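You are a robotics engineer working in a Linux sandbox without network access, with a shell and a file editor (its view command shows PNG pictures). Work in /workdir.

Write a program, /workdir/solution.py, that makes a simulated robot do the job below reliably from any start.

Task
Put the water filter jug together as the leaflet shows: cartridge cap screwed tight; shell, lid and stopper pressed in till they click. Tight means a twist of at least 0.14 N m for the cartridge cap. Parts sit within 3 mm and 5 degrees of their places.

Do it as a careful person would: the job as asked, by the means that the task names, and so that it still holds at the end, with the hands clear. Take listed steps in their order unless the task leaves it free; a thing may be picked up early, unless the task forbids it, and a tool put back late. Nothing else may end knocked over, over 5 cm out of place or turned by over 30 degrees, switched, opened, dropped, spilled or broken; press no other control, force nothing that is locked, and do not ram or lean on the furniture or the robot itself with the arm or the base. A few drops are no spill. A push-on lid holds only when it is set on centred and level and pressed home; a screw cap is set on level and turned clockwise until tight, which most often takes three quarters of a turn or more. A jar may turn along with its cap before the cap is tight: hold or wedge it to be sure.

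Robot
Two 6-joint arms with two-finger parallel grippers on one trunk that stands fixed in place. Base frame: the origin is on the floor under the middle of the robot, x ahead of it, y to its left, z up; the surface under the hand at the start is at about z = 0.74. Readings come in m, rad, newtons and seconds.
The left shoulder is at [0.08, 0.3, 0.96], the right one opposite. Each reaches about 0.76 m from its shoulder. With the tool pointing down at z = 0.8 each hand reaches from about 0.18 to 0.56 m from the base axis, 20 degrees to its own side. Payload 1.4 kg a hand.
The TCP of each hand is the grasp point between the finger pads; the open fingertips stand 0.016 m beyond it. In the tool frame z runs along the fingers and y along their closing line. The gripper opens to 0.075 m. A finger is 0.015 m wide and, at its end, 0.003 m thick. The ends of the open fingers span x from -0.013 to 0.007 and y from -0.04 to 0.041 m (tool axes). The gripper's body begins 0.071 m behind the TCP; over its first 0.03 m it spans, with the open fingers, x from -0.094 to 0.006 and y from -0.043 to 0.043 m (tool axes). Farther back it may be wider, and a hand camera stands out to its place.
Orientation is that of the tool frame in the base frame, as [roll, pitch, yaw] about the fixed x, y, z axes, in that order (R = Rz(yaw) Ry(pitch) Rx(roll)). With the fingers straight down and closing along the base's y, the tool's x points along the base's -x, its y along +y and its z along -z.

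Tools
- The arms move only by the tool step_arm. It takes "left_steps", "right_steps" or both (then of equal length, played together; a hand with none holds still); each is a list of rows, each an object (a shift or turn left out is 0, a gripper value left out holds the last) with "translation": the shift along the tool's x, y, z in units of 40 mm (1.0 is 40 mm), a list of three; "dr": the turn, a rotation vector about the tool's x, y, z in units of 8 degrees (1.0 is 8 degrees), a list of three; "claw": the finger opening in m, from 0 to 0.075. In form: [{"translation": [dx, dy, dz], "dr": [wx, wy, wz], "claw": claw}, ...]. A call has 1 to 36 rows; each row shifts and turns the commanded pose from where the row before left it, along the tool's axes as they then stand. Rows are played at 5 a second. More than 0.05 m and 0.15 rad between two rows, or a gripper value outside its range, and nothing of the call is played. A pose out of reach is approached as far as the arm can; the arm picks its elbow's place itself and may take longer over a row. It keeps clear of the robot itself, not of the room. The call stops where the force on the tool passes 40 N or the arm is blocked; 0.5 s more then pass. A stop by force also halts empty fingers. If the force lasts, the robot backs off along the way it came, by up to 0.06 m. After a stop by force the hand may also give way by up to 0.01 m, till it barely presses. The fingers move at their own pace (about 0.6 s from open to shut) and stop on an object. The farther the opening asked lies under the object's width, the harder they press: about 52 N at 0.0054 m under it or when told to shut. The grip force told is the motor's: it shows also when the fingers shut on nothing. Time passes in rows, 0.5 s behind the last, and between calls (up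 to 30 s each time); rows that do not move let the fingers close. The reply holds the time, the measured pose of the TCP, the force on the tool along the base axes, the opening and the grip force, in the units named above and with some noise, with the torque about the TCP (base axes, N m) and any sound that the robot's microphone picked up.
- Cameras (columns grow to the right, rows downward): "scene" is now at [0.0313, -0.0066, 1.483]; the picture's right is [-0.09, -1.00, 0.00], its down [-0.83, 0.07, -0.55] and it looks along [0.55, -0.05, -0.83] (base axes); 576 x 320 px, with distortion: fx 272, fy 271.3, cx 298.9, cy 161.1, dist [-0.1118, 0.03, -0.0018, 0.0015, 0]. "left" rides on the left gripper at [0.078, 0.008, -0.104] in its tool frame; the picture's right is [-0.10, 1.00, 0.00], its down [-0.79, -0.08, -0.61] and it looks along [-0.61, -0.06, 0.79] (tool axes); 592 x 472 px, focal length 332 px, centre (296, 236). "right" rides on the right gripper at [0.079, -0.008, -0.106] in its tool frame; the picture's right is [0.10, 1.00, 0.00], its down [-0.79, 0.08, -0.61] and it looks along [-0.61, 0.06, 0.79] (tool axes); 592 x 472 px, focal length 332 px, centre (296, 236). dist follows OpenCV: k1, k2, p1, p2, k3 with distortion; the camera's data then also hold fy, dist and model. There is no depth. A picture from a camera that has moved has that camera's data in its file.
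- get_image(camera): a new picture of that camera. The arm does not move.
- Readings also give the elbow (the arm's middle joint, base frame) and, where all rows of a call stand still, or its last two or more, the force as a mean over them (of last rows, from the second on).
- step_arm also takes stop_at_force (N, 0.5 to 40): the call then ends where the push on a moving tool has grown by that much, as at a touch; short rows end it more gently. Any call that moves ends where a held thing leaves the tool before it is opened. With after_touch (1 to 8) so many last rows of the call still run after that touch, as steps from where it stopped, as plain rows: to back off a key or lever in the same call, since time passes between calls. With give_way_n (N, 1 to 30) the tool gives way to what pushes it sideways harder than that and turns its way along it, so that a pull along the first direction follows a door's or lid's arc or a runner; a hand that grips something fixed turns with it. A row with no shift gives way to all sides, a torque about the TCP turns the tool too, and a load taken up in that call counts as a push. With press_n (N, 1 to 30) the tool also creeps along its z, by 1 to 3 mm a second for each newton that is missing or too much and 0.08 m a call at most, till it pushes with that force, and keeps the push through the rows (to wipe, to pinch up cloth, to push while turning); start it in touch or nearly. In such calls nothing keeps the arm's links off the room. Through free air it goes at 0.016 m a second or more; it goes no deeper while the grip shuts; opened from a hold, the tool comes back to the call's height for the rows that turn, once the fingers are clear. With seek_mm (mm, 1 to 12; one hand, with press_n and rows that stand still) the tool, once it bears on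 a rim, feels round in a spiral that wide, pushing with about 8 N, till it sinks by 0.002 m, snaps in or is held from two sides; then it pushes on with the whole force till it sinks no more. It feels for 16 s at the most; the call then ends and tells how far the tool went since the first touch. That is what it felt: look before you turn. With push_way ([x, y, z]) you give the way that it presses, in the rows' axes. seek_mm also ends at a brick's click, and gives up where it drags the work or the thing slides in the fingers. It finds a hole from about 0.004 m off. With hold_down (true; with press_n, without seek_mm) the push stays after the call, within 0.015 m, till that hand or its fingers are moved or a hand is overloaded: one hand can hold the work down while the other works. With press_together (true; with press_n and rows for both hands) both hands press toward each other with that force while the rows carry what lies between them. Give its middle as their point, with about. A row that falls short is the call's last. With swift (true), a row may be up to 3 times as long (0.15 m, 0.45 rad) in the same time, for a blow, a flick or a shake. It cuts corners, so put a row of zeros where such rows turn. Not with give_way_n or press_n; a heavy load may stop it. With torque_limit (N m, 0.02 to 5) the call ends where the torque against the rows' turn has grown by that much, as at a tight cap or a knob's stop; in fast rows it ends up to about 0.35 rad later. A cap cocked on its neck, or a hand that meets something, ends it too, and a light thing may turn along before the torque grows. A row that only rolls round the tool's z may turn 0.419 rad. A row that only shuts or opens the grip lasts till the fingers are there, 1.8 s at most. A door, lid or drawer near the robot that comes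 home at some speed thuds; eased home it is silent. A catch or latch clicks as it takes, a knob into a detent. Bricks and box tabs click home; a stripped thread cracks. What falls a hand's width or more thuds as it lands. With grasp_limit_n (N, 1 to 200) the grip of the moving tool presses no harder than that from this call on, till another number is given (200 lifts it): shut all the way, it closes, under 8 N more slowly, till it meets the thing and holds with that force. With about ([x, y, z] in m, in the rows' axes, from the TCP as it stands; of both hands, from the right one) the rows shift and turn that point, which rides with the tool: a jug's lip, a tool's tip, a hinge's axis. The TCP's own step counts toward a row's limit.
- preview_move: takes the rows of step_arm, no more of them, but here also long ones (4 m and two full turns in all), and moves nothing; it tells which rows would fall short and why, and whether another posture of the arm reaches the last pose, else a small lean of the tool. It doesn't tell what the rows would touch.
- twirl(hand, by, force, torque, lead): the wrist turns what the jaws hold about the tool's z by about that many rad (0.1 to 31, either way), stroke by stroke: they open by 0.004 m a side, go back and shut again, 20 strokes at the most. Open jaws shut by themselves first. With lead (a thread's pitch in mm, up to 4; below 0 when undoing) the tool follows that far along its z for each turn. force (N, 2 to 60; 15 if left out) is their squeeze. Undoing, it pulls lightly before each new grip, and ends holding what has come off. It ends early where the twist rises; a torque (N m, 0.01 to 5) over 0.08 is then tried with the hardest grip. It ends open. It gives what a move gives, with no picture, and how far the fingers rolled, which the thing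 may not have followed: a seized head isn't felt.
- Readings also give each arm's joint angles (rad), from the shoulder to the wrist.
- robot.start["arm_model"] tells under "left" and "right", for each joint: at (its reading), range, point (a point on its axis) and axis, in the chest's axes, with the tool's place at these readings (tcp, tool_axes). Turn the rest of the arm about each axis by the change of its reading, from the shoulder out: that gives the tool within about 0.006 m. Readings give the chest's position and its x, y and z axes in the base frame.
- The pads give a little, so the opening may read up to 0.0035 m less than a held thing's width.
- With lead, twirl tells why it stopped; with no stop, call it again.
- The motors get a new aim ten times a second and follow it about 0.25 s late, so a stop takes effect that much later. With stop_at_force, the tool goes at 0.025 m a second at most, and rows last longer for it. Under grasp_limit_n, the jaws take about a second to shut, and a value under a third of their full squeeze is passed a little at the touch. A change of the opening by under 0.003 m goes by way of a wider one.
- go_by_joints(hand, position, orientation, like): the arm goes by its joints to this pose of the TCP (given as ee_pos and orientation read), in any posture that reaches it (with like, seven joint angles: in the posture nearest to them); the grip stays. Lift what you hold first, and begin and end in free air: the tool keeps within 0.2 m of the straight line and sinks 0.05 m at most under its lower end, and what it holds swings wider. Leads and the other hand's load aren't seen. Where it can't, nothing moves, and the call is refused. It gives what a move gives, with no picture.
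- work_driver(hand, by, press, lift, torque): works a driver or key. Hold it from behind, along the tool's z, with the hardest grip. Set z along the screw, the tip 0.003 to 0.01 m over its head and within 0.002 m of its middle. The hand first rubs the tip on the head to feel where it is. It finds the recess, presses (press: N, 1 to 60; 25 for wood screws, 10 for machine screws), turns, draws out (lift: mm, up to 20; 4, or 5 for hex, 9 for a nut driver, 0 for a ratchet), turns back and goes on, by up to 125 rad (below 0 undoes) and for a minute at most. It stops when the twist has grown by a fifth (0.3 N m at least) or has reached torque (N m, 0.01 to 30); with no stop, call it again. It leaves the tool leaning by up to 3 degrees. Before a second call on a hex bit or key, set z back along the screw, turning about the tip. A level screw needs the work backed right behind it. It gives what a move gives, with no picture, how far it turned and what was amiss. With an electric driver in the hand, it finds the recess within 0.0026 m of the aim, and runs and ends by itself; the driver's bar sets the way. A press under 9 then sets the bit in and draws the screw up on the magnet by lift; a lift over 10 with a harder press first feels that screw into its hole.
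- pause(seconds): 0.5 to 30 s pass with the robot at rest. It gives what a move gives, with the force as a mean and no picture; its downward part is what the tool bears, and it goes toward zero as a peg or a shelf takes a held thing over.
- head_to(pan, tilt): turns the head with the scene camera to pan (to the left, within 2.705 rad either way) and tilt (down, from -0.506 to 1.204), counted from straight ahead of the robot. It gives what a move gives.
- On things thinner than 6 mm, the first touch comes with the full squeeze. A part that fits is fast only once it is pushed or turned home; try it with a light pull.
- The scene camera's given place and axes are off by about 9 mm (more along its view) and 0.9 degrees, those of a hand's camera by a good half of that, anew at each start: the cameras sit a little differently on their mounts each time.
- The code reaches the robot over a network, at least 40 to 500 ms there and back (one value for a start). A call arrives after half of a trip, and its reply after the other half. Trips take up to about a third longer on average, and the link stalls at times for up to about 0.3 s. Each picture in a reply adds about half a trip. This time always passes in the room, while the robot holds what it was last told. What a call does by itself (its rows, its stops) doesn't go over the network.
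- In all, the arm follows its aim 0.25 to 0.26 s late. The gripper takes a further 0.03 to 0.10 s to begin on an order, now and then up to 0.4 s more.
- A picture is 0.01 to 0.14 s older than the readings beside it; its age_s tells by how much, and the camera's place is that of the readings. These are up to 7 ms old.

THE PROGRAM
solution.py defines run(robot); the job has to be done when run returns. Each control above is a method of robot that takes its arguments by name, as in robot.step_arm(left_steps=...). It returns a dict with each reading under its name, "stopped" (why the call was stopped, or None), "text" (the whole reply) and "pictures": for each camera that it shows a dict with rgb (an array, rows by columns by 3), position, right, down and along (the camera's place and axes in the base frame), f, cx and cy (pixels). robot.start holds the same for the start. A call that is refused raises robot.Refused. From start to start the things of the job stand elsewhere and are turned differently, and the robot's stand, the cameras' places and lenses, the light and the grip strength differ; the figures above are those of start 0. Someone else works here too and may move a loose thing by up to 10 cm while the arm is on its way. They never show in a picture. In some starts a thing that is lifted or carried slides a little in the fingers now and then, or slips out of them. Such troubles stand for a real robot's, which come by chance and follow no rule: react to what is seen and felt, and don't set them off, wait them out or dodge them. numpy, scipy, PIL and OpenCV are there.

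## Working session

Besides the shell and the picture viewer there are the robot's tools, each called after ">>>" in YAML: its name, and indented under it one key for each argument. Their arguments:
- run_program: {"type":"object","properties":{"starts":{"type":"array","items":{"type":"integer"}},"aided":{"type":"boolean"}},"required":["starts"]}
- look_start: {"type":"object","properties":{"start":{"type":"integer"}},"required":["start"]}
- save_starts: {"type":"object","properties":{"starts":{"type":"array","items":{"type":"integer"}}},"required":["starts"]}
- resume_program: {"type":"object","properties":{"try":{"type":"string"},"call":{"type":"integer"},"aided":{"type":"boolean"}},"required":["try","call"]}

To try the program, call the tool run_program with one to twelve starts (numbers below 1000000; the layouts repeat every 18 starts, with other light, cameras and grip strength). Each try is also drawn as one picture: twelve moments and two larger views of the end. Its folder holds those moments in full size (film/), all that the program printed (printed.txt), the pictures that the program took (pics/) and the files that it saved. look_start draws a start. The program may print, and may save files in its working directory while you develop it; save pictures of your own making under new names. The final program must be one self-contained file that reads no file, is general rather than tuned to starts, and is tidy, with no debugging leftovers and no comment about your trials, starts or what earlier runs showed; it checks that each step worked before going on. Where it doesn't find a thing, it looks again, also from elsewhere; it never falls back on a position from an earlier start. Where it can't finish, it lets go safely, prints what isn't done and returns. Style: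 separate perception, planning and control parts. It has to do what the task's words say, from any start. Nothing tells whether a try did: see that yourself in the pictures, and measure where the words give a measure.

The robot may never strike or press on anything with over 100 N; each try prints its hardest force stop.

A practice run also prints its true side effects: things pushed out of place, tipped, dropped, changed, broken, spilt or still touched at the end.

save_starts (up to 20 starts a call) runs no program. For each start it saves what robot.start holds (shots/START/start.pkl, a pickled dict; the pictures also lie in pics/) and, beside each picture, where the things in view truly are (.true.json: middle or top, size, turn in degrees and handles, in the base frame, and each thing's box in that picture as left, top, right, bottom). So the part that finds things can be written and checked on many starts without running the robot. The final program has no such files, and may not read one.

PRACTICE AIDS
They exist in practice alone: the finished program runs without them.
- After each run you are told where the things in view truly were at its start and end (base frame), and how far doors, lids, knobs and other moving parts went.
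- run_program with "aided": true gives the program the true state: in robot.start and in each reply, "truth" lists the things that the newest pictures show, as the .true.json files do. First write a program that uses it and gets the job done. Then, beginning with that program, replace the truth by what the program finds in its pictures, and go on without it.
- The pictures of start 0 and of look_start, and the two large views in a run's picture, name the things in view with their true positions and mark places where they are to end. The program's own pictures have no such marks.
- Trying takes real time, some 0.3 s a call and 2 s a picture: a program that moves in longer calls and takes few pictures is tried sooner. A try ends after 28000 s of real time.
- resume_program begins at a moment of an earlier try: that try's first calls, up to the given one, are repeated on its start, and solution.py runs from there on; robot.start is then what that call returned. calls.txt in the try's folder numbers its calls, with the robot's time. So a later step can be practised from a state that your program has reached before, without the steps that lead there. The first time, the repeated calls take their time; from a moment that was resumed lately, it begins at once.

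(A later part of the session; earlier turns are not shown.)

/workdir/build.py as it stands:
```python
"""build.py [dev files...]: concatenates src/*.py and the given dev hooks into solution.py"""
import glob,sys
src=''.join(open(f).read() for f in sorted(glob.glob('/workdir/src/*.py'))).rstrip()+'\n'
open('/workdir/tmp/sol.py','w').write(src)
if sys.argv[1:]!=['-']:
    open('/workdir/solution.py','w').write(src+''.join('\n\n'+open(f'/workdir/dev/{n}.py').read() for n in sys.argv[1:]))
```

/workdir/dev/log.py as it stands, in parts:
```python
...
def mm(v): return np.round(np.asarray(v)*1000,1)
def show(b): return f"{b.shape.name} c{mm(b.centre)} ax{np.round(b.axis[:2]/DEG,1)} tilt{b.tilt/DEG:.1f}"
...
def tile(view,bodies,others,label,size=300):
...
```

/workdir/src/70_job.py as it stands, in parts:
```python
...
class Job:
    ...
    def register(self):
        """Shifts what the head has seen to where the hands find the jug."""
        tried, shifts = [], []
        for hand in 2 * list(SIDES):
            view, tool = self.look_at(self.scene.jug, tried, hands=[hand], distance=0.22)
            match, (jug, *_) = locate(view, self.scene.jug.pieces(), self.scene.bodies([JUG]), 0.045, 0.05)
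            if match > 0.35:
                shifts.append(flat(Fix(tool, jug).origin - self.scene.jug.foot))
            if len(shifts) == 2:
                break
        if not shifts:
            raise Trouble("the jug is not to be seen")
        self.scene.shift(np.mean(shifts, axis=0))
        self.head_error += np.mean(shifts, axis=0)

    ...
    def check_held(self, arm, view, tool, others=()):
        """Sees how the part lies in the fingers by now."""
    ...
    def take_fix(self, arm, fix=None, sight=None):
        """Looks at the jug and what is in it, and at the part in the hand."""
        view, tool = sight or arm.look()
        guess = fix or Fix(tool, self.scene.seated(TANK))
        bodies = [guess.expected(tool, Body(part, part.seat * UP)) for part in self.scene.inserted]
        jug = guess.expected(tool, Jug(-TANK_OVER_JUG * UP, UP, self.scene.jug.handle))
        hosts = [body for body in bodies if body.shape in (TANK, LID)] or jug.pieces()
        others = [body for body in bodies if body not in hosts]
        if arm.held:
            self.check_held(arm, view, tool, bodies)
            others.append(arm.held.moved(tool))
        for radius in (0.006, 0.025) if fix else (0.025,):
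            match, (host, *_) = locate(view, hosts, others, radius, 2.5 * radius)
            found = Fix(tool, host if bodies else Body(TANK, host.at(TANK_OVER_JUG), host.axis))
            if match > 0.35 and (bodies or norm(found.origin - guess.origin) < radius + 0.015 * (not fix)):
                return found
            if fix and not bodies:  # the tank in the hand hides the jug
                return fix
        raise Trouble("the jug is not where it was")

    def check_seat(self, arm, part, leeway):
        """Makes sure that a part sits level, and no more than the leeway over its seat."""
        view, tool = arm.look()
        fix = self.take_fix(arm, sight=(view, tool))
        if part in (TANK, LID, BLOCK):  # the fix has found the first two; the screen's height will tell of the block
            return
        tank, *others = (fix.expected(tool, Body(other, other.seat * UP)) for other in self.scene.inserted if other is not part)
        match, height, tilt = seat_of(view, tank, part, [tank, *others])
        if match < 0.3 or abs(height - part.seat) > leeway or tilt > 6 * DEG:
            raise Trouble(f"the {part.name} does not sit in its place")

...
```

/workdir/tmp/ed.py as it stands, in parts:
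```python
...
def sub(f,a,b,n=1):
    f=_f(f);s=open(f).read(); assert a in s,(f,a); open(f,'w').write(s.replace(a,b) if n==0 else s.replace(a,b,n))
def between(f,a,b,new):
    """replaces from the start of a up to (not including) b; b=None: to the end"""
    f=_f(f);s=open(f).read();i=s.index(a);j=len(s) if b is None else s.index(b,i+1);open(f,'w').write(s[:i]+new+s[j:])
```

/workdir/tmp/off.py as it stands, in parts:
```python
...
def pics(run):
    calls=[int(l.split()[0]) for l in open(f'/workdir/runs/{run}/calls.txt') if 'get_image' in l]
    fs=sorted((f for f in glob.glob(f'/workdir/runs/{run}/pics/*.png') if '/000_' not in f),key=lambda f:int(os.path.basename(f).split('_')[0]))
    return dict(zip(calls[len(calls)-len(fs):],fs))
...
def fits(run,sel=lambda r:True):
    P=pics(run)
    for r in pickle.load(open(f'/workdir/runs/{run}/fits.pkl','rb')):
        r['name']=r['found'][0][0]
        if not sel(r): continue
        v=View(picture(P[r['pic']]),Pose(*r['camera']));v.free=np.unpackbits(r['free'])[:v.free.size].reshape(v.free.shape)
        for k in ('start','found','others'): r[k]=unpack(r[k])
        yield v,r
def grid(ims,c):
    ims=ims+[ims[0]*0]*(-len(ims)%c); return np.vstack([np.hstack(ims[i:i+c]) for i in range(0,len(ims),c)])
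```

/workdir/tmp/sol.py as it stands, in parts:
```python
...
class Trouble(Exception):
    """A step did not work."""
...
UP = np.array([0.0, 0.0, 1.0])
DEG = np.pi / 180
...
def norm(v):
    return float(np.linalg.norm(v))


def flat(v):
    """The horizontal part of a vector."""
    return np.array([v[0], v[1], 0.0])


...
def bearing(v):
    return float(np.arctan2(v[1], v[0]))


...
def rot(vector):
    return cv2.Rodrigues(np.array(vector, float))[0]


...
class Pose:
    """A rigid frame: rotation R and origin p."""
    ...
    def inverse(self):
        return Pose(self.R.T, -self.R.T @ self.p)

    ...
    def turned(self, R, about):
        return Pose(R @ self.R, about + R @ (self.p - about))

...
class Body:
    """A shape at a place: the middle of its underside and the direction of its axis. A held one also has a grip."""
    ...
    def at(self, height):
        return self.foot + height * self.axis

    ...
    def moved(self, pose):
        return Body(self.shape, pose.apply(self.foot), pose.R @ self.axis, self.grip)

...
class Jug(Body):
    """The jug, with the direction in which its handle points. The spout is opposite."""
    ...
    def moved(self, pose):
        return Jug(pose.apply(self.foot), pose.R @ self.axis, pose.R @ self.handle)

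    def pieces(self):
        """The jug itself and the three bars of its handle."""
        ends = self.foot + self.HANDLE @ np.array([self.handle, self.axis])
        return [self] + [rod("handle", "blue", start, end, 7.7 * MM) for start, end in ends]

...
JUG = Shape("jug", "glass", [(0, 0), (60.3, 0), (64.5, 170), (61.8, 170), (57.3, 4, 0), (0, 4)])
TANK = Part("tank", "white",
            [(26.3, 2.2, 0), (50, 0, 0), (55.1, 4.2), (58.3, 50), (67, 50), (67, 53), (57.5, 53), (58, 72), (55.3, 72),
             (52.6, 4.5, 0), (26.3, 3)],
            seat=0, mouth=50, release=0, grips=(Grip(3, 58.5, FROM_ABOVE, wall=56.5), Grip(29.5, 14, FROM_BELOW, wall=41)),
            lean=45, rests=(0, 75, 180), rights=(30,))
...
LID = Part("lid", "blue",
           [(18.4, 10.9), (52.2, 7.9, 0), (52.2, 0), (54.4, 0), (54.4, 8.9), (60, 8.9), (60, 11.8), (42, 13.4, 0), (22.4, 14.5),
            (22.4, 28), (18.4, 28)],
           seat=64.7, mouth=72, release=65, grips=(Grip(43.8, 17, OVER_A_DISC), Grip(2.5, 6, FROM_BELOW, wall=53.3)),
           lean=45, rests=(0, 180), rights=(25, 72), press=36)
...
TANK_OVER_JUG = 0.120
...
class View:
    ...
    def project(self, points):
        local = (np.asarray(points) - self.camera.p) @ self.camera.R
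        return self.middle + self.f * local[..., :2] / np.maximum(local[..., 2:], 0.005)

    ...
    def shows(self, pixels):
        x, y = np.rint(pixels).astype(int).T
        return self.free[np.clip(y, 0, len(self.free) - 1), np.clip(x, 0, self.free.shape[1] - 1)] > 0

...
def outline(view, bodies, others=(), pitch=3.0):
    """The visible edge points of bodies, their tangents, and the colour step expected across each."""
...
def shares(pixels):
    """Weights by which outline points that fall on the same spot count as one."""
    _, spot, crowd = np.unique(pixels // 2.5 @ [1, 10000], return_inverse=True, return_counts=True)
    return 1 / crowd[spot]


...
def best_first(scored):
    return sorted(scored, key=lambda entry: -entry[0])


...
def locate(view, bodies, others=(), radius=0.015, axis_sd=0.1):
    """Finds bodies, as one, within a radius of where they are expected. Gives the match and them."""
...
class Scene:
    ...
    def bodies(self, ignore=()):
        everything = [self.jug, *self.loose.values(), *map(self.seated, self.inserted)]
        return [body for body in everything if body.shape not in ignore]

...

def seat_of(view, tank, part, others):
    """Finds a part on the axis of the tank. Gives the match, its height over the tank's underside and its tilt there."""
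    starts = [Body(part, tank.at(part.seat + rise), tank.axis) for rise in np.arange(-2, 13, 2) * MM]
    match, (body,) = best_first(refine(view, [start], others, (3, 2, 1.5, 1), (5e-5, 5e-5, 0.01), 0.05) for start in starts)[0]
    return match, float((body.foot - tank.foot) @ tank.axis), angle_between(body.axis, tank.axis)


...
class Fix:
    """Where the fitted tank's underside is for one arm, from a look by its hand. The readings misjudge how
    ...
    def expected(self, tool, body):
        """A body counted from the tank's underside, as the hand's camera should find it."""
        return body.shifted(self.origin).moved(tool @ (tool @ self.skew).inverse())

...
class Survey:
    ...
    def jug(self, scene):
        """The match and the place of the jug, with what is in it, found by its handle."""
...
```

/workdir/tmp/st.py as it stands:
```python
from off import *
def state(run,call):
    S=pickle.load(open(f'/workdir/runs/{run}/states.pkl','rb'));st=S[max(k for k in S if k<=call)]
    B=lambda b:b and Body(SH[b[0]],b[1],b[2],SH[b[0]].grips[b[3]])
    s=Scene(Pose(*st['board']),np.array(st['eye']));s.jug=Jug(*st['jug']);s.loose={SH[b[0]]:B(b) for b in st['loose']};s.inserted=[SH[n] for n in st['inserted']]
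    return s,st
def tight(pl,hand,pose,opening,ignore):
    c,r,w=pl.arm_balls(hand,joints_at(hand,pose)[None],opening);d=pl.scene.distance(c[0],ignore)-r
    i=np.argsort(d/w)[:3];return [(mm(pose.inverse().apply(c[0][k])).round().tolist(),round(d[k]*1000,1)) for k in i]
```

```bash
cd /workdir && for r in runs/018_* runs/016_*; do echo "== $r"; awk '/insert/{n++} n==1' $r/log.txt | awk '/fit cartridge shell/{exit} {print}' | grep -E "take_fix|FIX|check_seat" | sed -E 's/ held foot.*//; s/ c\[.*moved/ moved/; s/ t[0-9]+\]/]/' | tr -s ' ' | paste -sd' ' | sed -E 's/\[[0-9]+\] take_fix/\n /g; s/\[[0-9]+\] FIX/FIX/g' | head -8; done
```

```text
== runs/018_start21

  0.68 jug moved [ 3.2 -4. 7.2] FIX [391.8 -13.9 877.8] [-0.7 2.9] 
  0.62 jug moved [-0.4 -1. 0.5] FIX [391.4 -14.4 878.4] [-0.8 2.9] 
  0.58 jug moved [ 1.1 0.6 -0.7] FIX [395. -13.5 878.9] [-1.1 2.2] 
  0.62 jug moved [ 5.7 -14.7 -19.3] FIX [395. -13.5 878.9] [-1.1 2.2] [70] check_seat left tank 0.0040 
  0.84 tank moved [1.4 2.3 4.3] FIX [393.8 -13.2 880.1] [-0.2 1.5] 
== runs/018_start27

  0.58 jug moved [ 10.9 -13.3 10.6] FIX [445.2 77.4 880.3] [0.3 3.4] 
  0.56 jug moved [-4.2 2.9 3.8] FIX [442.8 79.1 885.2] [0.3 2.7] 
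  0.65 jug moved [ 1.6 4.5 -1.3] FIX [444.3 83. 883.9] [0.5 2.6] 
  0.00 jug moved [0. 0. 0.] FIX [444.3 83. 883.9] [0.5 2.6] [71] check_seat left tank 0.0040 
  0.86 tank moved [ 8. -2.4 5.6] FIX [445.4 83.1 882.2] [0.8 2.9] 
== runs/018_start61

  0.63 jug moved [ 4.5 -8.4 5.9] FIX [493.1 88.2 878.8] [-1.8 3. ] 
  0.63 jug moved [-1. 2.4 1.5] FIX [492.1 91.3 880.7] [-2. 3.1] 
  0.65 jug moved [ 0.6 -0.3 -0.7] FIX [494.3 91.1 880.7] [-2.1 2.6] 
  0.63 jug moved [-0.4 2.8 4.2] FIX [494.1 94. 885. ] [-2.2 2.6] [70] check_seat left tank 0.0040 
  0.82 tank moved [3.4 2.6 7.5] FIX [494.7 92.8 882. ] [-1. 1.9] 
== runs/018_start68

  0.70 jug moved [ 8.7 -15.8 5.9] FIX [340.5 82.2 876.6] [-0.8 2.8] 
  0.70 jug moved [-1.2 3.8 3.3] FIX [339.2 85.7 880.1] [-0.7 2.8] 
  0.70 jug moved [ 1. -4.5 -0.7] FIX [339.7 81.7 879. ] [-0.7 3. ] 
  0.73 jug moved [-1.7 -0.3 4.6] FIX [337.8 81.9 883.7] [-0.8 3.3] [72] check_seat left tank 0.0040 
  0.86 tank moved [ 3.6 -13.5 6.3] FIX [339.6 82.2 882.2] [-0.2 2.3] 
== runs/018_start71

  0.59 jug moved [13. -8.6 7.9] FIX [459.4 33.3 889.4] [-3.4 -0.2] 
  0.47 jug moved [ 3.6 0.2 -0.3] FIX [461.8 28.5 887.2] [-1.9 -0.3] 
  0.43 jug moved [-9.4 10.3 -1.8] FIX [461.8 28.5 887.2] [-1.9 -0.3] 
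  0.12 jug moved [-1.4 -8.4 10.8] FIX [461.8 28.5 887.2] [-1.9 -0.3] 
  0.03 jug moved [ 2. -4.7 8.9] FIX [461.8 28.5 887.2] [-1.9 -0.3] 
  0.15 jug moved [ 5.4 -8. -1.2] FIX [461.8 28.5 887.2] [-1.9 -0.3] 
  0.04 jug moved [ 6. -3.4 6.4] FIX [461.8 28.5 887.2] [-1.9 -0.3] 
== runs/018_start74

  0.60 jug moved [-3.5 0.3 -2.6] FIX [444. 143.5 875.7] [-1.2 -0.2] 
  0.59 jug moved [ 1.8 -0.4 -1.2] FIX [444.9 144. 874.2] [-1.3 0.2] 
  0.54 jug moved [ 2.2 -0.3 -2.7] FIX [446.3 142.3 871.2] [-0.8 0.2] 
  0.00 jug moved [0. 0. 0.] FIX [446.3 142.3 871.2] [-0.8 0.2] [69] check_seat left tank 0.0040 
  0.77 tank moved [ 2. -0.5 -0.3] FIX [448.1 140.6 875. ] [-0.6 -0.6] 
== runs/018_start77

  0.64 jug moved [ 1. -18.7 13.8] FIX [389.2 28.2 885.2] [-2.2 4.8] 
  0.65 jug moved [1. 0.5 1.3] FIX [390.2 29.7 886.6] [-2.5 4.9] 
  0.57 jug moved [-0.1 1.5 0.1] FIX [390.6 30.6 887. ] [-2.4 4.7] 
  0.60 jug moved [ 3.8 -0.3 -5. ] FIX [390.6 30.6 887. ] [-2.4 4.7] [69] check_seat left tank 0.0040 
  0.84 tank moved [ 2.6 -7.5 12.8] FIX [391. 31. 886.5] [-1.8 3.9] 
== runs/018_start78

  0.68 jug moved [ 1.1 -1.4 4.1] FIX [492.6 142.7 877.7] [-0.7 1.7] 
  0.72 jug moved [ 0.8 1.6 -1.4] FIX [494. 144.8 877. ] [-0.9 1.5] 
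  0.72 jug moved [-0.1 -1.3 -0.6] FIX [495.2 143.7 876.9] [-0.9 1.1] 
  0.61 jug moved [ 2.6 -2.6 -1.5] FIX [498. 141.5 875.2] [-1. 1.] [72] check_seat left tank 0.0040 
  0.87 tank moved [2.3 1. 1.3] FIX [497.2 141.6 877.2] [-0.1 0.8] 
== runs/016_start55

  0.63 jug moved [ -1.4 -15.2 10.2] FIX [389.9 123.6 885.7] [-0.4 2.7] 
  0.69 jug moved [ 7.5 4.1 -1.1] FIX [394.3 126.2 883.8] [0.4 3.4] 
  0.00 jug moved [0. 0. 0.] FIX [394.3 126.2 883.8] [0.4 3.4] [67] check_seat left tank 0.0040 
  0.79 tank moved [ 8.3 -9.6 9.7] FIX [395.7 126.8 883.8] [-0.5 5.2] 
== runs/016_start56

  0.64 jug moved [-5.7 -1.3 0.3] FIX [441.6 140.8 877.8] [-1. -0.] 
  0.64 jug moved [0.9 0. 0.4] FIX [442.5 140.8 878.1] [-1. -0.] 
  0.00 jug moved [0. 0. 0.] FIX [442.5 140.8 878.1] [-1. -0.] [67] check_seat left tank 0.0040 
  0.84 tank moved [-3.4 0.9 0.8] FIX [443.3 141.1 876.1] [-0.6 -0.5] 
== runs/016_start58

  0.60 jug moved [ 6. -8.1 -1.4] FIX [395.9 86.2 875.2] [-0.8 1.5] 
  0.60 jug moved [-3.4 2.9 2.9] FIX [393. 88.9 878.3] [-0.9 1.3] 
  0.00 jug moved [0. 0. 0.] FIX [393. 88.9 878.3] [-0.9 1.3] [61] check_seat left tank 0.0040 
  0.85 tank moved [ 3.9 -3. 2.2] FIX [393.9 87.4 877.8] [-0.3 1. ] 
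== runs/016_start60

  0.55 jug moved [-2.2 -4.7 -0.1] FIX [493.1 138. 876.4] [-0.4 0.4] 
  0.52 jug moved [ 6.1 0.7 -5. ] FIX [493.1 138. 876.4] [-0.4 0.4] 
  0.00 jug moved [0. 0. 0.] FIX [493.1 138. 876.4] [-0.4 0.4] [73] check_seat left tank 0.0040 
  0.70 tank moved [-3.3 -2. 0.7] FIX [491.6 138.6 876.8] [0.2 0.5] 
== runs/016_start61

  0.61 jug moved [-0.6 -6.8 5.6] FIX [489.6 86.1 882. ] [-1. 2.5] 
  0.48 jug moved [ 3.5 2.3 -0.4] FIX [493.5 87.9 881.6] [-1. 2.3] 
  0.64 jug moved [2.2 1.4 0.7] FIX [495.4 89.3 882.3] [-1. 2.4] [68] check_seat left tank 0.0040 
  0.84 tank moved [ 4. -0.2 5.5] FIX [495.8 88. 881. ] [-0.5 1.9] 
== runs/016_start62

  0.58 jug moved [-15.4 7.5 -8.2] FIX [490.4 2.2 871.6] [-2. -1.6] 
  0.59 jug moved [ 9.5 -4. -6.9] FIX [490.4 2.2 871.6] [-2. -1.6] 
  0.00 jug moved [ 0.9 -3.1 0.1] FIX [490.4 2.2 871.6] [-2. -1.6] [68] check_seat left tank 0.0040 
  0.89 tank moved [-12.1 9.6 -7.7] FIX [490.1 1.4 866.7] [-0.9 -2.8] 
== runs/016_start63

  0.67 jug moved [ 9.6 -9.7 10.2] FIX [442.4 81.2 884. ] [0.8 3.7] 
  0.70 jug moved [ 1.2 3.8 -0.5] FIX [444.5 84.8 883.6] [0.7 3.4] 
  0.00 jug moved [0. 0. 0.] FIX [444.5 84.8 883.6] [0.7 3.4] [66] check_seat left tank 0.0040 
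  0.89 tank moved [ 8.1 -0.6 5.3] FIX [444.8 84.8 882.5] [1.2 2.9] 
== runs/016_start65

  0.48 jug moved [ 9. -16.1 14.8] FIX [388.8 -25.7 887. ] [1. 4.9] 
  0.50 jug moved [4.5 2.8 0.4] FIX [392.6 -22.9 887.1] [1. 5.] 
  0.00 jug moved [0. 0. 0.] FIX [392.6 -22.9 887.1] [1. 5.] [65] check_seat left tank 0.0040 
  0.89 tank moved [11. -7.2 9.8] FIX [392.8 -23.1 886.6] [1.3 4.3] 
== runs/016_start68

  0.69 jug moved [ 8.7 -10.3 6.1] FIX [339.8 85.8 880.8] [-0.2 2.8] 
  0.73 jug moved [-1.1 -4.7 -0. ] FIX [339.2 83.1 880.5] [-0.7 3.1] 
  0.74 jug moved [-1. -0.3 4.5] FIX [338.3 83.3 885.1] [-0.8 3.3] [68] check_seat left tank 0.0040 
  0.77 tank moved [ 1.3 -13.6 6.7] FIX [337.1 81.6 882.5] [-0.1 2.2] 
== runs/016_start71

  0.69 jug moved [11.1 -6.5 9.2] FIX [446.5 28.9 883.3] [0.4 2.5] 
  0.49 jug moved [-0.3 6.3 -0.9] FIX [446.5 28.9 883.3] [0.4 2.5] 
  0.00 jug moved [0. 0. 0.] FIX [446.5 28.9 883.3] [0.4 2.5] 
  0.00 jug moved [0. 0. 0.] FIX [446.5 28.9 883.3] [0.4 2.5] 
  0.00 jug moved [0. 0. 0.] FIX [446.5 28.9 883.3] [0.4 2.5] 
  0.00 jug moved [0. 0. 0.] FIX [446.5 28.9 883.3] [0.4 2.5] 
  0.00 jug moved [0. 0. 0.] FIX [446.5 28.9 883.3] [0.4 2.5] 
```

```bash
cd /workdir && python build.py - && cd tmp && cat > d1.py <<'E'
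from off import *
run=sys.argv[1]
ims=[]
rng=np.random.default_rng(0)
for v,r in fits(run,lambda r:r['label']=='take_fix' and r['name']=='jug' and r['pic']<55):
    tool=v.camera
    res=[]
    for k in range(12):
        st=[b.moved(Pose().turned(rot(np.r_[rng.normal(0,2.5*DEG,2),rng.normal(0,4*DEG)]),v.camera.p if k%2 else r['start'][0].centre)) for b in r['start']] if k else r['start']
        m,f=locate(v,st,r['others'],0.025,0.06)
        res.append((m,f))
    res=best_first(res)
    print(r['pic'],'orig',round(r['match'],2),show(r['found'][0]))
    for m,f in res[:6]: print('    ',round(m,2),show(f[0]),round(bearing(f[0].handle)/DEG,1))
    ims+=[tile(v,r['found'],r['others'],'orig',480),tile(v,res[0][1],r['others'],'best',480)]
cv2.imwrite('v1.png',grid(ims[0::2]+ims[1::2],3))
E
OMP_NUM_THREADS=1 python d1.py 018_start71; grep -n -E "JUG|register|TRUTH" ../runs/018_start71/log.txt | head -12
```

```text
49 orig 0.59 jug c[455.5  23.1 848.9] ax[1.3 3.4] tilt3.7
     0.67 jug c[452.3  20.9 849.5] ax[-1.7  1.2] tilt2.1 -93.5
     0.66 jug c[452.2  20.9 849.6] ax[-1.7  1.2] tilt2.1 -85.5
     0.66 jug c[452.2  20.9 849.6] ax[-1.7  1.2] tilt2.1 -86.1
     0.64 jug c[452.4  20.8 849.4] ax[-1.7  1.1] tilt2.0 -88.3
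     0.61 jug c[451.4  20.9 849.7] ax[-2.6  1.4] tilt2.9 -81.7
     0.59 jug c[452.3  20.9 849.5] ax[-1.7  1.2] tilt2.1 -93.9
51 orig 0.47 jug c[458.8  22.4 848.8] ax[0.9 1.9] tilt2.1
     0.66 jug c[454.6  22.1 850.6] ax[-2.4  1.4] tilt2.8 -83.7
     0.66 jug c[454.6  22.1 850.6] ax[-2.4  1.4] tilt2.8 -92.6
     0.66 jug c[454.7  22.1 850.6] ax[-2.4  1.4] tilt2.8 -92.7
     0.64 jug c[454.6  22.1 850.6] ax[-2.3  1.4] tilt2.8 -88.1
     0.63 jug c[454.6  22.1 850.7] ax[-2.4  1.4] tilt2.8 -83.7
     0.63 jug c[454.7  22.1 850.6] ax[-2.4  1.4] tilt2.8 -89.3
53 orig 0.43 jug c[450.1  32.5 849.1] ax[0.5 1.9] tilt1.9
     0.71 jug c[448.9  30.8 850.7] ax[-1.  -0.1] tilt1.0 -83.4
     0.71 jug c[448.4  31.  851. ] ax[-0.8 -0.2] tilt0.9 -91.0
     0.71 jug c[447.9  31.3 851.2] ax[-0.7 -0.3] tilt0.7 -86.0
     0.71 jug c[448.1  31.2 851.1] ax[-0.7 -0.3] tilt0.8 -86.9
     0.71 jug c[448.6  30.9 850.9] ax[-0.9 -0.2] tilt0.9 -93.8
     0.7 jug c[447.8  31.3 851.3] ax[-0.7 -0.4] tilt0.8 -93.0
5:[14 t20]   JUG 0.54 [423.2  50.3] -88
7:[14 t20] register
9:[16 t26]     register 0.68 jug c[446.6  23.7 849.9] ax[-2.5  1. ] tilt2.7 moved [ 23.4 -26.6   8.9]
11:[19 t37]     register 0.67 jug c[441.3  38.  840.2] ax[ 0.9 -0.2] tilt1.0 moved [ 18.  -12.4  -0.8]
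16:[22 t45]   JUG 0.54 [442.1  31.8] -88
26:[33 t69]   JUG 0.55 [442.2  31.8] -88
32:[35 t71]   JUG 0.53 [442.5  31.7] -89
44:[49 t100]   TRUTH jug [442.   39.5] -90.0 | 
48:[51 t103]   TRUTH jug [442.   39.5] -90.0 | 
52:[53 t106]   TRUTH jug [442.   39.5] -90.0 | 
57:[57 t113]   TRUTH jug [442.   39.5] -90.0 | tank [18.  -9.5 65. ] y-75 t4
64:[73 t133]   TRUTH jug [442.   40.5] -90.0 | tank [18.  -9.5 68. ] y-75 t4
```

View /workdir/tmp/v1.png

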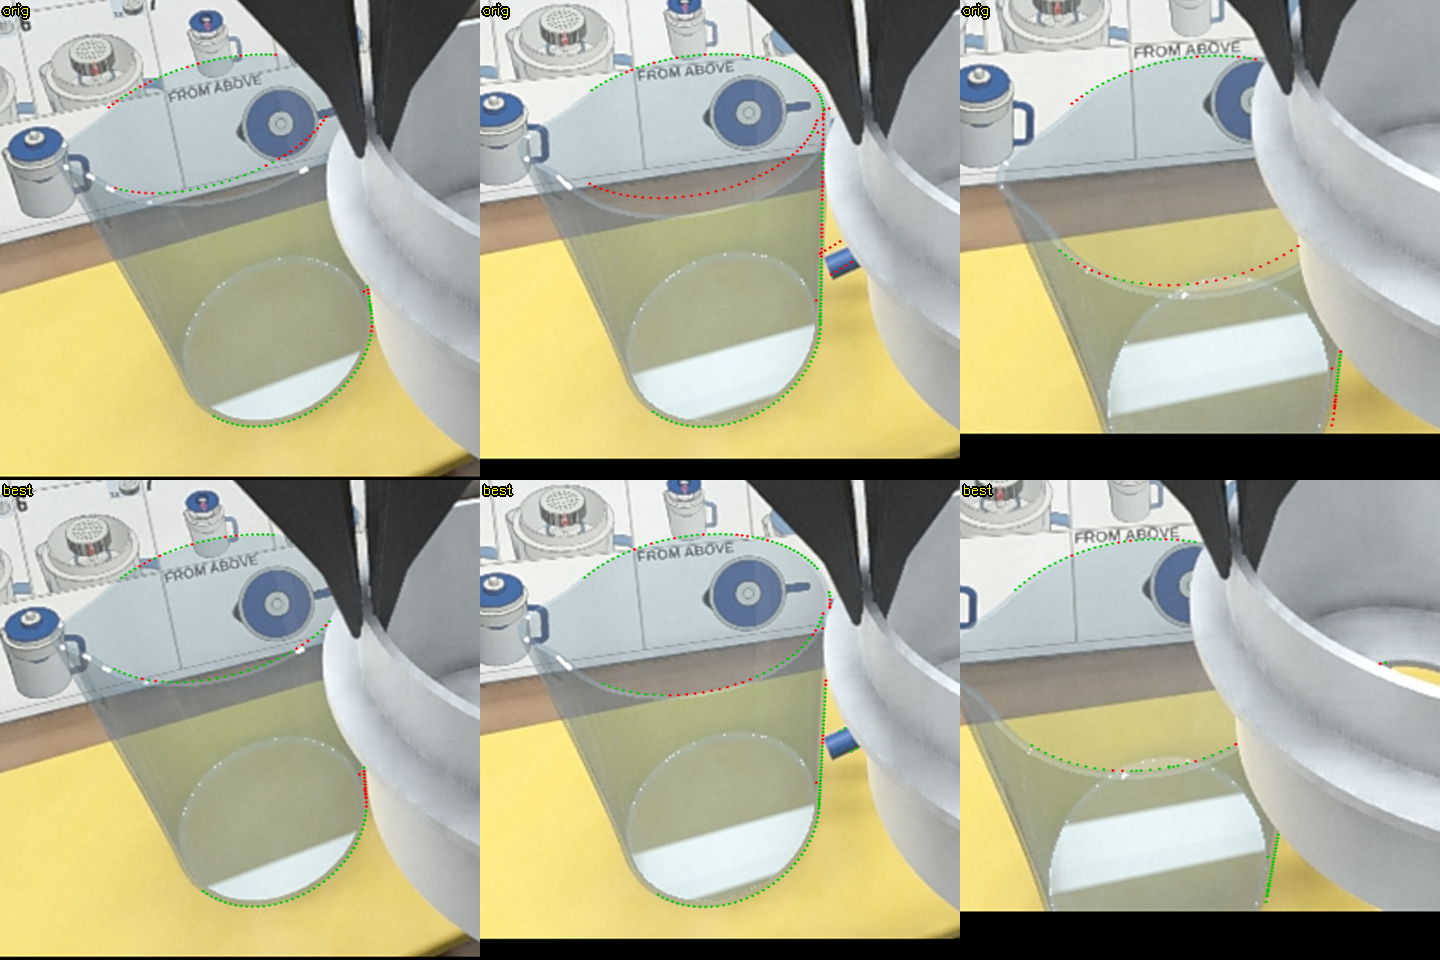

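```bash
cd /workdir/tmp && cat > d2.py <<'E'
from st import *
def locate_jug(view,jug,others,radius):
    turns=[Pose().turned(rot(3*DEG*np.array([x,y,0])),jug.centre) for x,y in ((0,0),(1,0),(-1,0),(0,1),(0,-1))]
    return best_first(locate(view,jug.moved(t).pieces(),others,radius,0.06) for t in turns)[0]
for run in sys.argv[1:]:
    s,st=state(run,60)
    rs=[]
    for v,r in fits(run,lambda r:r['label']=='take_fix' and r['pic']<80):
        rs.append((v,r))
        if r['name']=='tank':break
    hand='left' if 'left' in pics(run)[rs[0][1]['pic']] else 'right'
    mount=Pose(*st['arms'][hand][3])
    v,r=rs[-1];ref=Fix(v.camera@mount.inverse(),r['found'][0]).origin if r['name']=='tank' else np.array([.4455,.037,.883])
    out=[]
    for v,r in rs[:4]:
        if r['name']!='jug':continue
        t0=time.time();tool=v.camera@mount.inverse()
        m,f=locate_jug(v,r['start'][0],r['others'],0.025);dt=time.time()-t0
        o=lambda h:mm(Fix(tool,Body(TANK,h.at(TANK_OVER_JUG),h.axis)).origin-ref).round().astype(int)
        n=shares(v.project(outline(v,f,r['others'])[0])).sum() if m else 0
        out.append(f"{r['match']:.2f}{o(r['found'][0])} > {m:.2f} n{n:.0f} {o(f[0])}")
    print(run[2:],' | '.join(out),f'{dt:.1f}s',flush=True)
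E
export OMP_NUM_THREADS=1; (python d2.py $(cd ../runs; ls -d 018_*) > p1.txt &  python d2.py $(cd ../runs; ls -d 016_*) > p2.txt; wait); cat p1.txt p2.txt | tr -s ' '
```

```text
8_start21 0.68[-2 -1 -2] > 0.68 n177 [-2 -1 -2] | 0.62[-2 -1 -2] > 0.67 n189 [-2 -1 -2] | 0.58[ 1 0 -1] > 0.60 n72 [ 1 -1 1] | 0.62[ 8 -14 -21] > 0.68 n35 [ 6 -13 -17] 1.1s
8_start27 0.58[ 0 -6 -2] > 0.58 n180 [ 0 -6 -2] | 0.56[-2 -4 3] > 0.60 n200 [-2 -4 2] | 0.65[-1 0 2] > 0.64 n82 [-1 0 2] | 0.00[-1 0 2] > 0.35 n55 [-6 30 23] 0.3s
8_start61 0.63[-2 -4 -3] > 0.63 n191 [-2 -4 -3] | 0.63[-3 -2 -1] > 0.63 n205 [-3 -2 -1] | 0.65[ 0 -2 -1] > 0.67 n81 [-1 -2 -1] | 0.63[-1 1 3] > 0.64 n55 [ 1 -1 4] 1.2s
8_start68 0.70[ 1 0 -6] > 0.70 n242 [ 1 0 -6] | 0.70[ 0 4 -2] > 0.70 n230 [ 0 4 -2] | 0.70[ 0 0 -3] > 0.72 n200 [ 0 0 -3] | 0.73[-2 0 2] > 0.73 n111 [-1 -1 0] 1.3s
8_start71 0.59[14 -4 6] > 0.61 n115 [ -2 -12 -5] | 0.47[16 -8 4] > 0.66 n173 [ 1 -10 -3] | 0.43[6 2 2] > 0.70 n81 [ 0 -7 2] | 0.12[ 15 -17 15] > 0.39 n82 [-6 4 20] 1.2s
8_start74 0.60[-4 3 1] > 0.60 n197 [-4 3 0] | 0.59[-3 3 -1] > 0.59 n218 [-4 4 0] | 0.54[-2 2 -4] > 0.57 n74 [-3 1 0] | 0.00[-2 2 -4] > 0.44 n38 [-8 20 8] 0.4s
8_start77 0.64[-2 -3 -1] > 0.64 n183 [-2 -3 -1] | 0.65[-1 -1 0] > 0.65 n226 [-1 -1 0] | 0.57[0 0 0] > 0.64 n89 [ 0 -2 3] | 0.60[ 3 0 -5] > 0.67 n24 [ 6 -6 -21] 1.1s
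8_start78 0.68[-5 1 0] > 0.68 n202 [-5 1 0] | 0.72[-3 3 0] > 0.72 n199 [-3 3 0] | 0.72[-2 2 0] > 0.73 n74 [-2 1 2] | 0.61[ 1 0 -2] > 0.72 n25 [-12 12 10] 1.2s
6_start55 0.63[-6 -3 2] > 0.65 n154 [-7 -2 -1] | 0.69[-1 -1 0] > 0.78 n75 [-4 2 -1] | 0.00[-1 -1 0] > 0.63 n18 [3 4 0] 0.8s
6_start56 0.64[-2 0 2] > 0.65 n149 [-1 0 2] | 0.64[-1 0 2] > 0.66 n33 [10 -2 1] | 0.00[-1 0 2] > 0.49 n37 [-6 18 15] 0.4s
6_start58 0.60[ 2 -1 -3] > 0.67 n191 [-4 1 2] | 0.60[-1 2 0] > 0.60 n61 [-1 0 0] | 0.00[-1 2 0] > 0.53 n49 [-21 6 16] 0.7s
6_start60 0.55[ 2 -1 0] > 0.58 n149 [1 0 0] | 0.52[ 8 0 -5] > 0.51 n40 [ 4 -6 -4] | 0.00[ 2 -1 0] > 0.43 n47 [-12 11 17] 0.4s
6_start61 0.61[-6 -2 1] > 0.60 n172 [-6 -2 1] | 0.48[-2 0 1] > 0.54 n78 [-2 0 1] | 0.64[0 1 1] > 0.69 n24 [ 3 -2 -14] 1.2s
6_start62 0.58[0 1 5] > 0.58 n106 [0 1 5] | 0.59[10 -3 -2] > 0.61 n60 [-2 -5 4] | 0.00[ 1 -2 5] > 0.46 n15 [ 0 -1 4] 0.9s
6_start63 0.67[-2 -4 2] > 0.67 n190 [-3 -3 2] | 0.70[0 0 1] > 0.77 n53 [-1 4 2] | 0.00[0 0 1] > 0.60 n16 [-3 8 -2] 0.6s
6_start65 0.48[-4 -3 0] > 0.57 n194 [-2 -4 1] | 0.50[0 0 0] > 0.61 n46 [-4 2 16] | 0.00[0 0 0] > 0.65 n17 [-3 8 -1] 0.7s
6_start68 0.69[ 3 4 -2] > 0.70 n218 [ 3 4 -2] | 0.73[ 2 2 -2] > 0.74 n153 [ 2 2 -2] | 0.74[1 2 3] > 0.74 n107 [1 2 2] 1.3s
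6_start71 0.69[ 1 -8 0] > 0.69 n178 [ 1 -8 0] | 0.49[ 0 -2 -1] > 0.59 n41 [-5 -3 -6] | 0.00[ 1 -8 0] > 0.39 n34 [1 9 9] | 0.00[ 1 -8 0] > 0.65 n16 [ 0 6 -5] 0.4s
```

```bash
cd /workdir && ./lg runs/018_start71 44 75 | cut -c1-200; ./mv_ runs/018_start71 47 62 | cut -c1-220
```

```text
awk: fatal: cannot open file `runs/runs/018_start71/log.txt' for reading: No such file or directory
awk: fatal: cannot open file `runs/runs/018_start71/moves.txt' for reading: No such file or directory
```

```bash
cd /workdir && ./lg 018_start71 36 75 | cut -c1-200; ./mv_ 018_start71 47 62 | cut -c1-220; ./lg 018_start71 170 260 "FIX|TRUTH|insert|check_seat" | cut -c1-200
```

```text
[37 t76] examine 0.84 tank c[402.7 254.1 793.8] ax[-1.7 -0.5] tilt1.7 moved [4.9 8.7 -5.9]
[37 t76] take left tank c[12 -56.5 38.1] ax[-24.2 -0 ] tilt155.0 
[39 t82] take 0.83 tank c[400.8 261 793.6] ax[-2.2 -1.8] tilt2.8 moved [-1 12.7 1.6]
[41 t84] take 0.80 tank c[399.6 261.8 792.9] ax[-2.1 -2.1] tilt2.9 moved [-1.3 0.8 -0.7]
[47 t93] check_held 0.76 tank c[395.9 262.8 824.6] ax[-1.2 -3.6] tilt3.9 moved [2.2 1.2 -1.5]
[47 t93] insert left
[49 t100] check_held 0.75 tank c[283.6 -52.1 973.8] ax[-1.7 -3.9] tilt4.2 moved [1.4 0.9 -5.5]
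[49 t100] take_fix 0.59 jug c[455.5 23.1 848.9] ax[1.3 3.4] tilt3.7 moved [13 -8.6 7.9]
[49 t100] FIX [459.4 33.3 889.4] [-3.4 -0.2] held foot [-173 -77.9 45.1] tilt 7.9 | in hand [27 -51.5 78.5] lean 24.2 side -3.6
[49 t100] TRUTH jug [442 39.5] -90.0 | 
[51 t103] check_held 0.76 tank c[294.5 -59.9 996.5] ax[1.6 2.5] tilt3.0 moved [0 -0 -0.1]
[51 t103] take_fix 0.47 jug c[458.8 22.4 848.8] ax[0.9 1.9] tilt2.1 moved [3.6 0.2 -0.3]
[51 t103] FIX [461.8 28.5 887.2] [-1.9 -0.3] held foot [-167.2 -87.2 71.1] tilt 1.0 | in hand [27 -51.4 78.6] lean 24.2 side -3.7
[51 t103] TRUTH jug [442 39.5] -90.0 | 
[53 t106] check_held 0.76 tank c[363.3 -37.7 994.5] ax[1.1 1.6] tilt1.9 moved [0 0.1 -0 ]
[53 t106] take_fix 0.43 jug c[450.1 32.5 849.1] ax[0.5 1.9] tilt1.9 moved [-9.4 10.3 -1.8]
[53 t106] FIX [461.8 28.5 887.2] [-1.9 -0.3] held foot [-97.8 -64.5 69 ] tilt 0.5 | in hand [27 -51.4 78.6] lean 24.2 side -3.7
[53 t106] TRUTH jug [442 39.5] -90.0 | 
[54 t110] enter left 
[57 t113] check_held 0.74 tank c[460.8 27.1 982.4] ax[0.6 2 ] tilt2.1 moved [0 -0.1 -0.1]
[57 t113] take_fix 0.12 jug c[459.5 14 865.1] ax[0.3 2.1] tilt2.1 moved [-1.4 -8.4 10.8]
[57 t113] FIX [461.8 28.5 887.2] [-1.9 -0.3] held foot [-1 0.5 56.8] tilt 0.4 | in hand [27 -51.4 78.7] lean 24.3 side -3.7
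[57 t113] TRUTH jug [442 39.5] -90.0 | tank [18 -9.5 65 ] y-75 t4
[62 t120] lower True miss [-0.3 0.2 -4.5] -> [1.6 -0.8 3.6]
[67 t126] lower True miss [0.1 -0.3 -4.8] -> [1.1 -0.2 -0.6]
[70 t130] lower False miss [1.1 -0.2 -46.6] -> [-3 1.9 -44.7]
[73 t133] check_held 0.72 tank c[460.7 27.5 984.4] ax[0.6 2 ] tilt2.1 moved [-0 -0 0.1]
[73 t133] take_fix 0.03 jug c[462.9 17.6 863.3] ax[0.3 2.1] tilt2.1 moved [2 -4.7 8.9]
[73 t133] FIX [461.8 28.5 887.2] [-1.9 -0.3] held foot [-0.8 0.7 58.9] tilt 0.3 | in hand [27 -51.5 78.6] lean 24.3 side -3.7
[73 t133] TRUTH jug [442 40.5] -90.0 | tank [18 -9.5 68 ] y-75 t4
48 t99.9 l 24 p [293.1 0.9 1020.7] lag [0.3 -2.6 2.9] [-0.8 -0.6 0.2] F [0.5 -0.1 0.5] T [10 4 -6] w2.0 dq [-4 -5 -2 -9 3 7]
50 t102.9 l 5 p [306.1 -1.6 1036.8] lag [1.7 -3.1 3.8] [-0.9 -0.4 -0.3] F [-0.6 -0.6 -1.8] T [8 -3 5] w2.0 dq [1 1 -12 -5 -6 -3]
52 t106.4 l 8 p [367.9 20.5 1035.8] lag [2 -0.4 2.6] [-0.3 -0.3 0.1] F [-1.3 0.6 -1.3] T [6 0 2] w2.0 dq [3 2 -11 1 -1 -2]
54 t110.4 l 11 p [451.6 86.3 1036.7] lag [2.5 -1.2 1.7] [-0.5 -0.1 -0.1] F [-3.8 1.5 -3.2] T [8 1 1] w2.3 dq [3 11 -23 6 -8 -1]
55 t112.1 l 4 p [452.2 85.8 1020.3] lag [1.9 -0.7 5.1] [-0.9 -0.7 -0.2] F [5.1 -3.1 1.2] T [9 7 -2] w2.3 dq [4 -7 -6 -6 -10 -3]
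56 t113.4 l 2 p [453.4 85.5 1023.5] lag [2.1 -0.8 5.5] [-0.7 -0.8 -0.2] F [1.2 -1.5 0.4] T [7 2 1] w2.3 dq [3 -5 -11 -4 -7 -5]
58 t115.6 l 1 p [453.1 85.8 1021.4] lag [0.9 -0.6 2.1] [-0.3 -0.5 -0.1] F [2.5 -1.4 1.3] T [12 4 -2] w2.3 dq [0 -5 1 -7 -1 -2]
59 t116.9 l 2 p [453 85.2 1023 ] lag [2.1 -0.7 2.3] [-0.2 -0.4 -0.1] F [0.9 -0.7 -0.4] T [2 0 2] w2.3 dq [1 4 -14 2 -1 -2]
60 t118.2 l 2 p [454.7 84.8 1024.2] lag [1.5 -0.5 1.6] [-0.1 -0.3 -0.1] F [-1.6 1.3 -2.1] T [7 -2 2] w2.3 dq [0 2 -9 0 1 -2]
61 t119.3 l 1 p [454.6 85 1022.7] lag [1.4 -0.6 0.6] [-0.2 -0.3 -0.1] F [2.1 -0.4 -0.2] T [5 0 2] w2.3 dq [1 0 0 -7 -1 -2]
62 t120.4 l 1 p [453.6 85.3 1016.6] lag [2.3 -1 4.2] [-0.5 -0.9 -0.1] F [1 0 -0.4] T [9 2 2] w2.3 dq [1 -5 -5 -9 -1 -2]
[177 t259] FIX [461.8 28.5 887.2] [-1.9 -0.3] held foot [9.3 0.3 59 ] tilt 0.3 | in hand [26.8 -51.9 78.4] lean 24.1 side -3.4
[177 t259] TRUTH jug [446.8 46.2] -99.0 | tank [23.2 -16.2 68 ] y-75 t3
[224 t332] insert left
[226 t338] FIX [442.9 40.6 876.9] [1.9 2.2] held foot [17.5 182.7 62.4] tilt 6.5 | in hand [30.1 52.1 74.1] lean 24.6 side 3.3
[226 t338] TRUTH jug [446.8 46.2] -99.0 | 
[228 t341] FIX [443.8 40.3 877.4] [2 2.] held foot [20.5 182.7 65.2] tilt 1.5 | in hand [30.2 52.1 74.1] lean 24.6 side 3.4
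[228 t341] TRUTH jug [446.8 46.2] -99.0 | 
[230 t344] FIX [447.3 37.9 878.2] [1.9 2.3] held foot [17.2 112.5 67.7] tilt 0.7 | in hand [30.2 52 74.3] lean 24.7 side 3.5
[230 t344] TRUTH jug [446.8 46.2] -99.0 | 
[235 t352] FIX [447.3 37.9 878.2] [1.9 2.3] held foot [-0.9 -0.9 59 ] tilt 0.2 | in hand [30.3 51.8 74.1] lean 24.6 side 3.6
[235 t352] TRUTH jug [446.8 46.2] -99.0 | tank [-4.8 1.8 55 ] y166 t1
[255 t378] check_seat left tank 0.0040
[256 t378] FIX [447.3 37.5 882.6] [2.3 1.9] 
[256 t378] TRUTH jug [444.8 48.2] -99.0 | tank [-2.8 0.8 0 ] y166 t0
```

```bash
cd /workdir/tmp && cat ed.py && python - <<'E'
from ed import *
sub('30_','''def seat_of(view''','''def locate_jug(view, jug, others, radius):
    """Finds the empty jug, if enough of it shows. Its faint outline easily misleads, so several leans are tried.
    Gives the match and the tank as it would sit in it."""
    leans = [Pose().turned(rot(3 * DEG * axis), jug.centre) for axis in np.vstack([np.zeros(3), np.eye(2, 3), -np.eye(2, 3)])]
    match, pieces = best_first(locate(view, jug.moved(lean).pieces(), others, radius, 0.06) for lean in leans)[0]
    shown = shares(view.project(outline(view, pieces, others)[0])).sum()
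    return match * (shown > 60), Body(TANK, pieces[0].at(TANK_OVER_JUG), pieces[0].axis)


def seat_of(view''')
sub('70_','''            match, (jug, *_) = locate(view, self.scene.jug.pieces(), self.scene.bodies([JUG]), 0.045, 0.05)
            if match > 0.35:
                shifts.append(flat(Fix(tool, jug).origin - self.scene.jug.foot))''','''            match, tank = locate_jug(view, self.scene.jug, self.scene.bodies([JUG]), 0.045)
            if match > 0.35:
                shifts.append(flat(Fix(tool, tank).origin - self.scene.jug.foot))''')
between('70_','''        jug = guess.expected(tool, Jug(-TANK''','''    def check_seat''','''        hosts = [body for body in bodies if body.shape in (TANK, LID)]
        others = [body for body in bodies if body not in hosts]
        if arm.held:
            self.check_held(arm, view, tool, bodies)
            others.append(arm.held.moved(tool))
        if hosts:
            for radius in (0.006, 0.025) if fix else (0.025,):
                match, (tank, *_) = locate(view, hosts, others, radius, 2.5 * radius)
                if match > 0.35:
                    return Fix(tool, tank)
        else:
            jug = guess.expected(tool, Jug(-TANK_OVER_JUG * UP, UP, self.scene.jug.handle))
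            match, tank = locate_jug(view, jug, others, 0.012 if fix else 0.025)
            if fix and (match < 0.5 or norm(Fix(tool, tank).origin - fix.origin) > 0.015):  # the tank in the hand hides the jug
                return fix
            if match > 0.35:
                return Fix(tool, tank)
        raise Trouble("the jug is not where it was")

''')
E
sed -n '/def take_fix/,/def check_seat/p' ../src/70_job.py
```

```text
import glob,os
def _f(f):
    if f.startswith('/'): return f
    return '/workdir/'+f if os.path.isfile('/workdir/'+f) else glob.glob(f'/workdir/src/*{f}*')[0]
def sub(f,a,b,n=1):
    f=_f(f);s=open(f).read(); assert a in s,(f,a); open(f,'w').write(s.replace(a,b) if n==0 else s.replace(a,b,n))
def between(f,a,b,new):
    """replaces from the start of a up to (not including) b; b=None: to the end"""
    f=_f(f);s=open(f).read();i=s.index(a);j=len(s) if b is None else s.index(b,i+1);open(f,'w').write(s[:i]+new+s[j:])
    def take_fix(self, arm, fix=None, sight=None):
        """Looks at the jug and what is in it, and at the part in the hand."""
        view, tool = sight or arm.look()
        guess = fix or Fix(tool, self.scene.seated(TANK))
        bodies = [guess.expected(tool, Body(part, part.seat * UP)) for part in self.scene.inserted]
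        hosts = [body for body in bodies if body.shape in (TANK, LID)]
        others = [body for body in bodies if body not in hosts]
        if arm.held:
            self.check_held(arm, view, tool, bodies)
            others.append(arm.held.moved(tool))
        if hosts:
            for radius in (0.006, 0.025) if fix else (0.025,):
                match, (tank, *_) = locate(view, hosts, others, radius, 2.5 * radius)
                if match > 0.35:
                    return Fix(tool, tank)
        else:
            jug = guess.expected(tool, Jug(-TANK_OVER_JUG * UP, UP, self.scene.jug.handle))
            match, tank = locate_jug(view, jug, others, 0.012 if fix else 0.025)
            if fix and (match < 0.5 or norm(Fix(tool, tank).origin - fix.origin) > 0.015):  # the tank in the hand hides the jug
                return fix
            if match > 0.35:
                return Fix(tool, tank)
        raise Trouble("the jug is not where it was")

    def check_seat(self, arm, part, leeway):
```

```bash
cd /workdir && ./lg 018_start27 128 185 | cut -c1-200 | grep -v -E "lower|TRUTH"
```

```text
[128 t173] TEXT heard: snap
[129 t173] bear_down steps 0 due 0
[130 t175] check_seat left shell 0.0030
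[131 t175] take_fix 0.84 tank c[449.2 79.6 918.8] ax[-3.2 0.2] tilt3.2 moved [0.8 -3.5 6.8]
[131 t175] FIX [444.5 79.8 882.7] [1.4 2.8] 
[131 t175] seat 0.58 shell c[450.9 79.5 887.3] ax[-3.2 0.2] tilt3.2 moved [0 0 0.]
[131 t175] SEAT shell 0.58 h -33.0 tilt 0.7
[131 t175] fit carbon block
[131 t175] fetch carbon block
[131 t175] examine carbon block
[131 t175] survey carbon block
[134 t182] JUG 0.53 [446.9 82.6] -90
[134 t182] SURVEY block [292 -9] screen [466 -278] cap [360 -176] lid [392 428] stopper [307 137]
[134 t182] look_at carbon block c[292.3 -9.7 761.1] ax[57.3 0 ] tilt90.0 
[136 t189] examine 0.70 carbon block c[287.9 -21.4 764.6] ax[-57 5.7] tilt89.1 moved [-4.3 -11.7 3.5]
[136 t189] take left carbon block c[-2 0 8.] ax[55.3 -0 ] tilt75.0 
[138 t224] take 0.68 carbon block c[283.4 -15.5 761 ] ax[-57.1 4.3] tilt92.3 moved [-8.9 -5.8 -0.1]
[140 t226] take 0.66 carbon block c[280.5 -16.9 761.8] ax[-57 4.7] tilt92.6 moved [-2.8 -1.4 0.8]
[146 t233] check_held 0.77 carbon block c[279.8 -15.2 792.5] ax[-57.1 4.4] tilt89.2 moved [-0.5 0.1 -0.8]
[146 t233] TROUBLE in fetch : neither hand can get there
[146 t233] recover
[146 t233] free_hands
[148 t237] put_down left carbon block c[433.8 266 777.1] ax[49.6 28.6] tilt90.0
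[150 t244] check_held 0.78 carbon block c[434.5 265.5 815.9] ax[-49.8 -28.4] tilt90.2 moved [0.1 0 -0.2]
[167 t263] survey
[169 t264] JUG 0.53 [447.7 85.4] -90
[169 t264] SURVEY block [437 263] screen [466 -278] cap [360 -176] lid [392 428] stopper [307 137]
[169 t264] fit carbon block
[169 t264] fetch carbon block
[169 t264] examine carbon block
[169 t264] survey carbon block
[171 t267] JUG 0.52 [447.7 85.4] -90
[171 t267] SURVEY block [437 263] screen [466 -278] cap [360 -176] lid [392 428] stopper [307 137]
[171 t267] look_at carbon block c[437.1 263.9 787 ] ax[0 0.] tilt0.0 
[173 t272] examine 0.82 carbon block c[440.7 266.8 779.1] ax[-50.7 -26.7] tilt88.4 moved [3.5 2.9 -7.9]
[173 t272] take left carbon block c[-19 0 22.3] ax[43.9 -0 ] tilt130.0 
[175 t282] take 0.85 carbon block c[436.8 266.3 785.6] ax[-48.8 -30 ] tilt92.1 moved [-6 -1.2 8.5]
[177 t283] take 0.86 carbon block c[435.5 265 785.4] ax[-48.7 -30.2] tilt92.1 moved [-1.3 -1.3 -0.1]
[184 t291] check_held 0.81 carbon block c[432.6 265.5 819.1] ax[-48.3 -30.7] tilt91.5 moved [0.4 0.6 0.1]
[184 t291] put_down left carbon block c[292.4 545.3 771 ] ax[0 0.] tilt0.0
```

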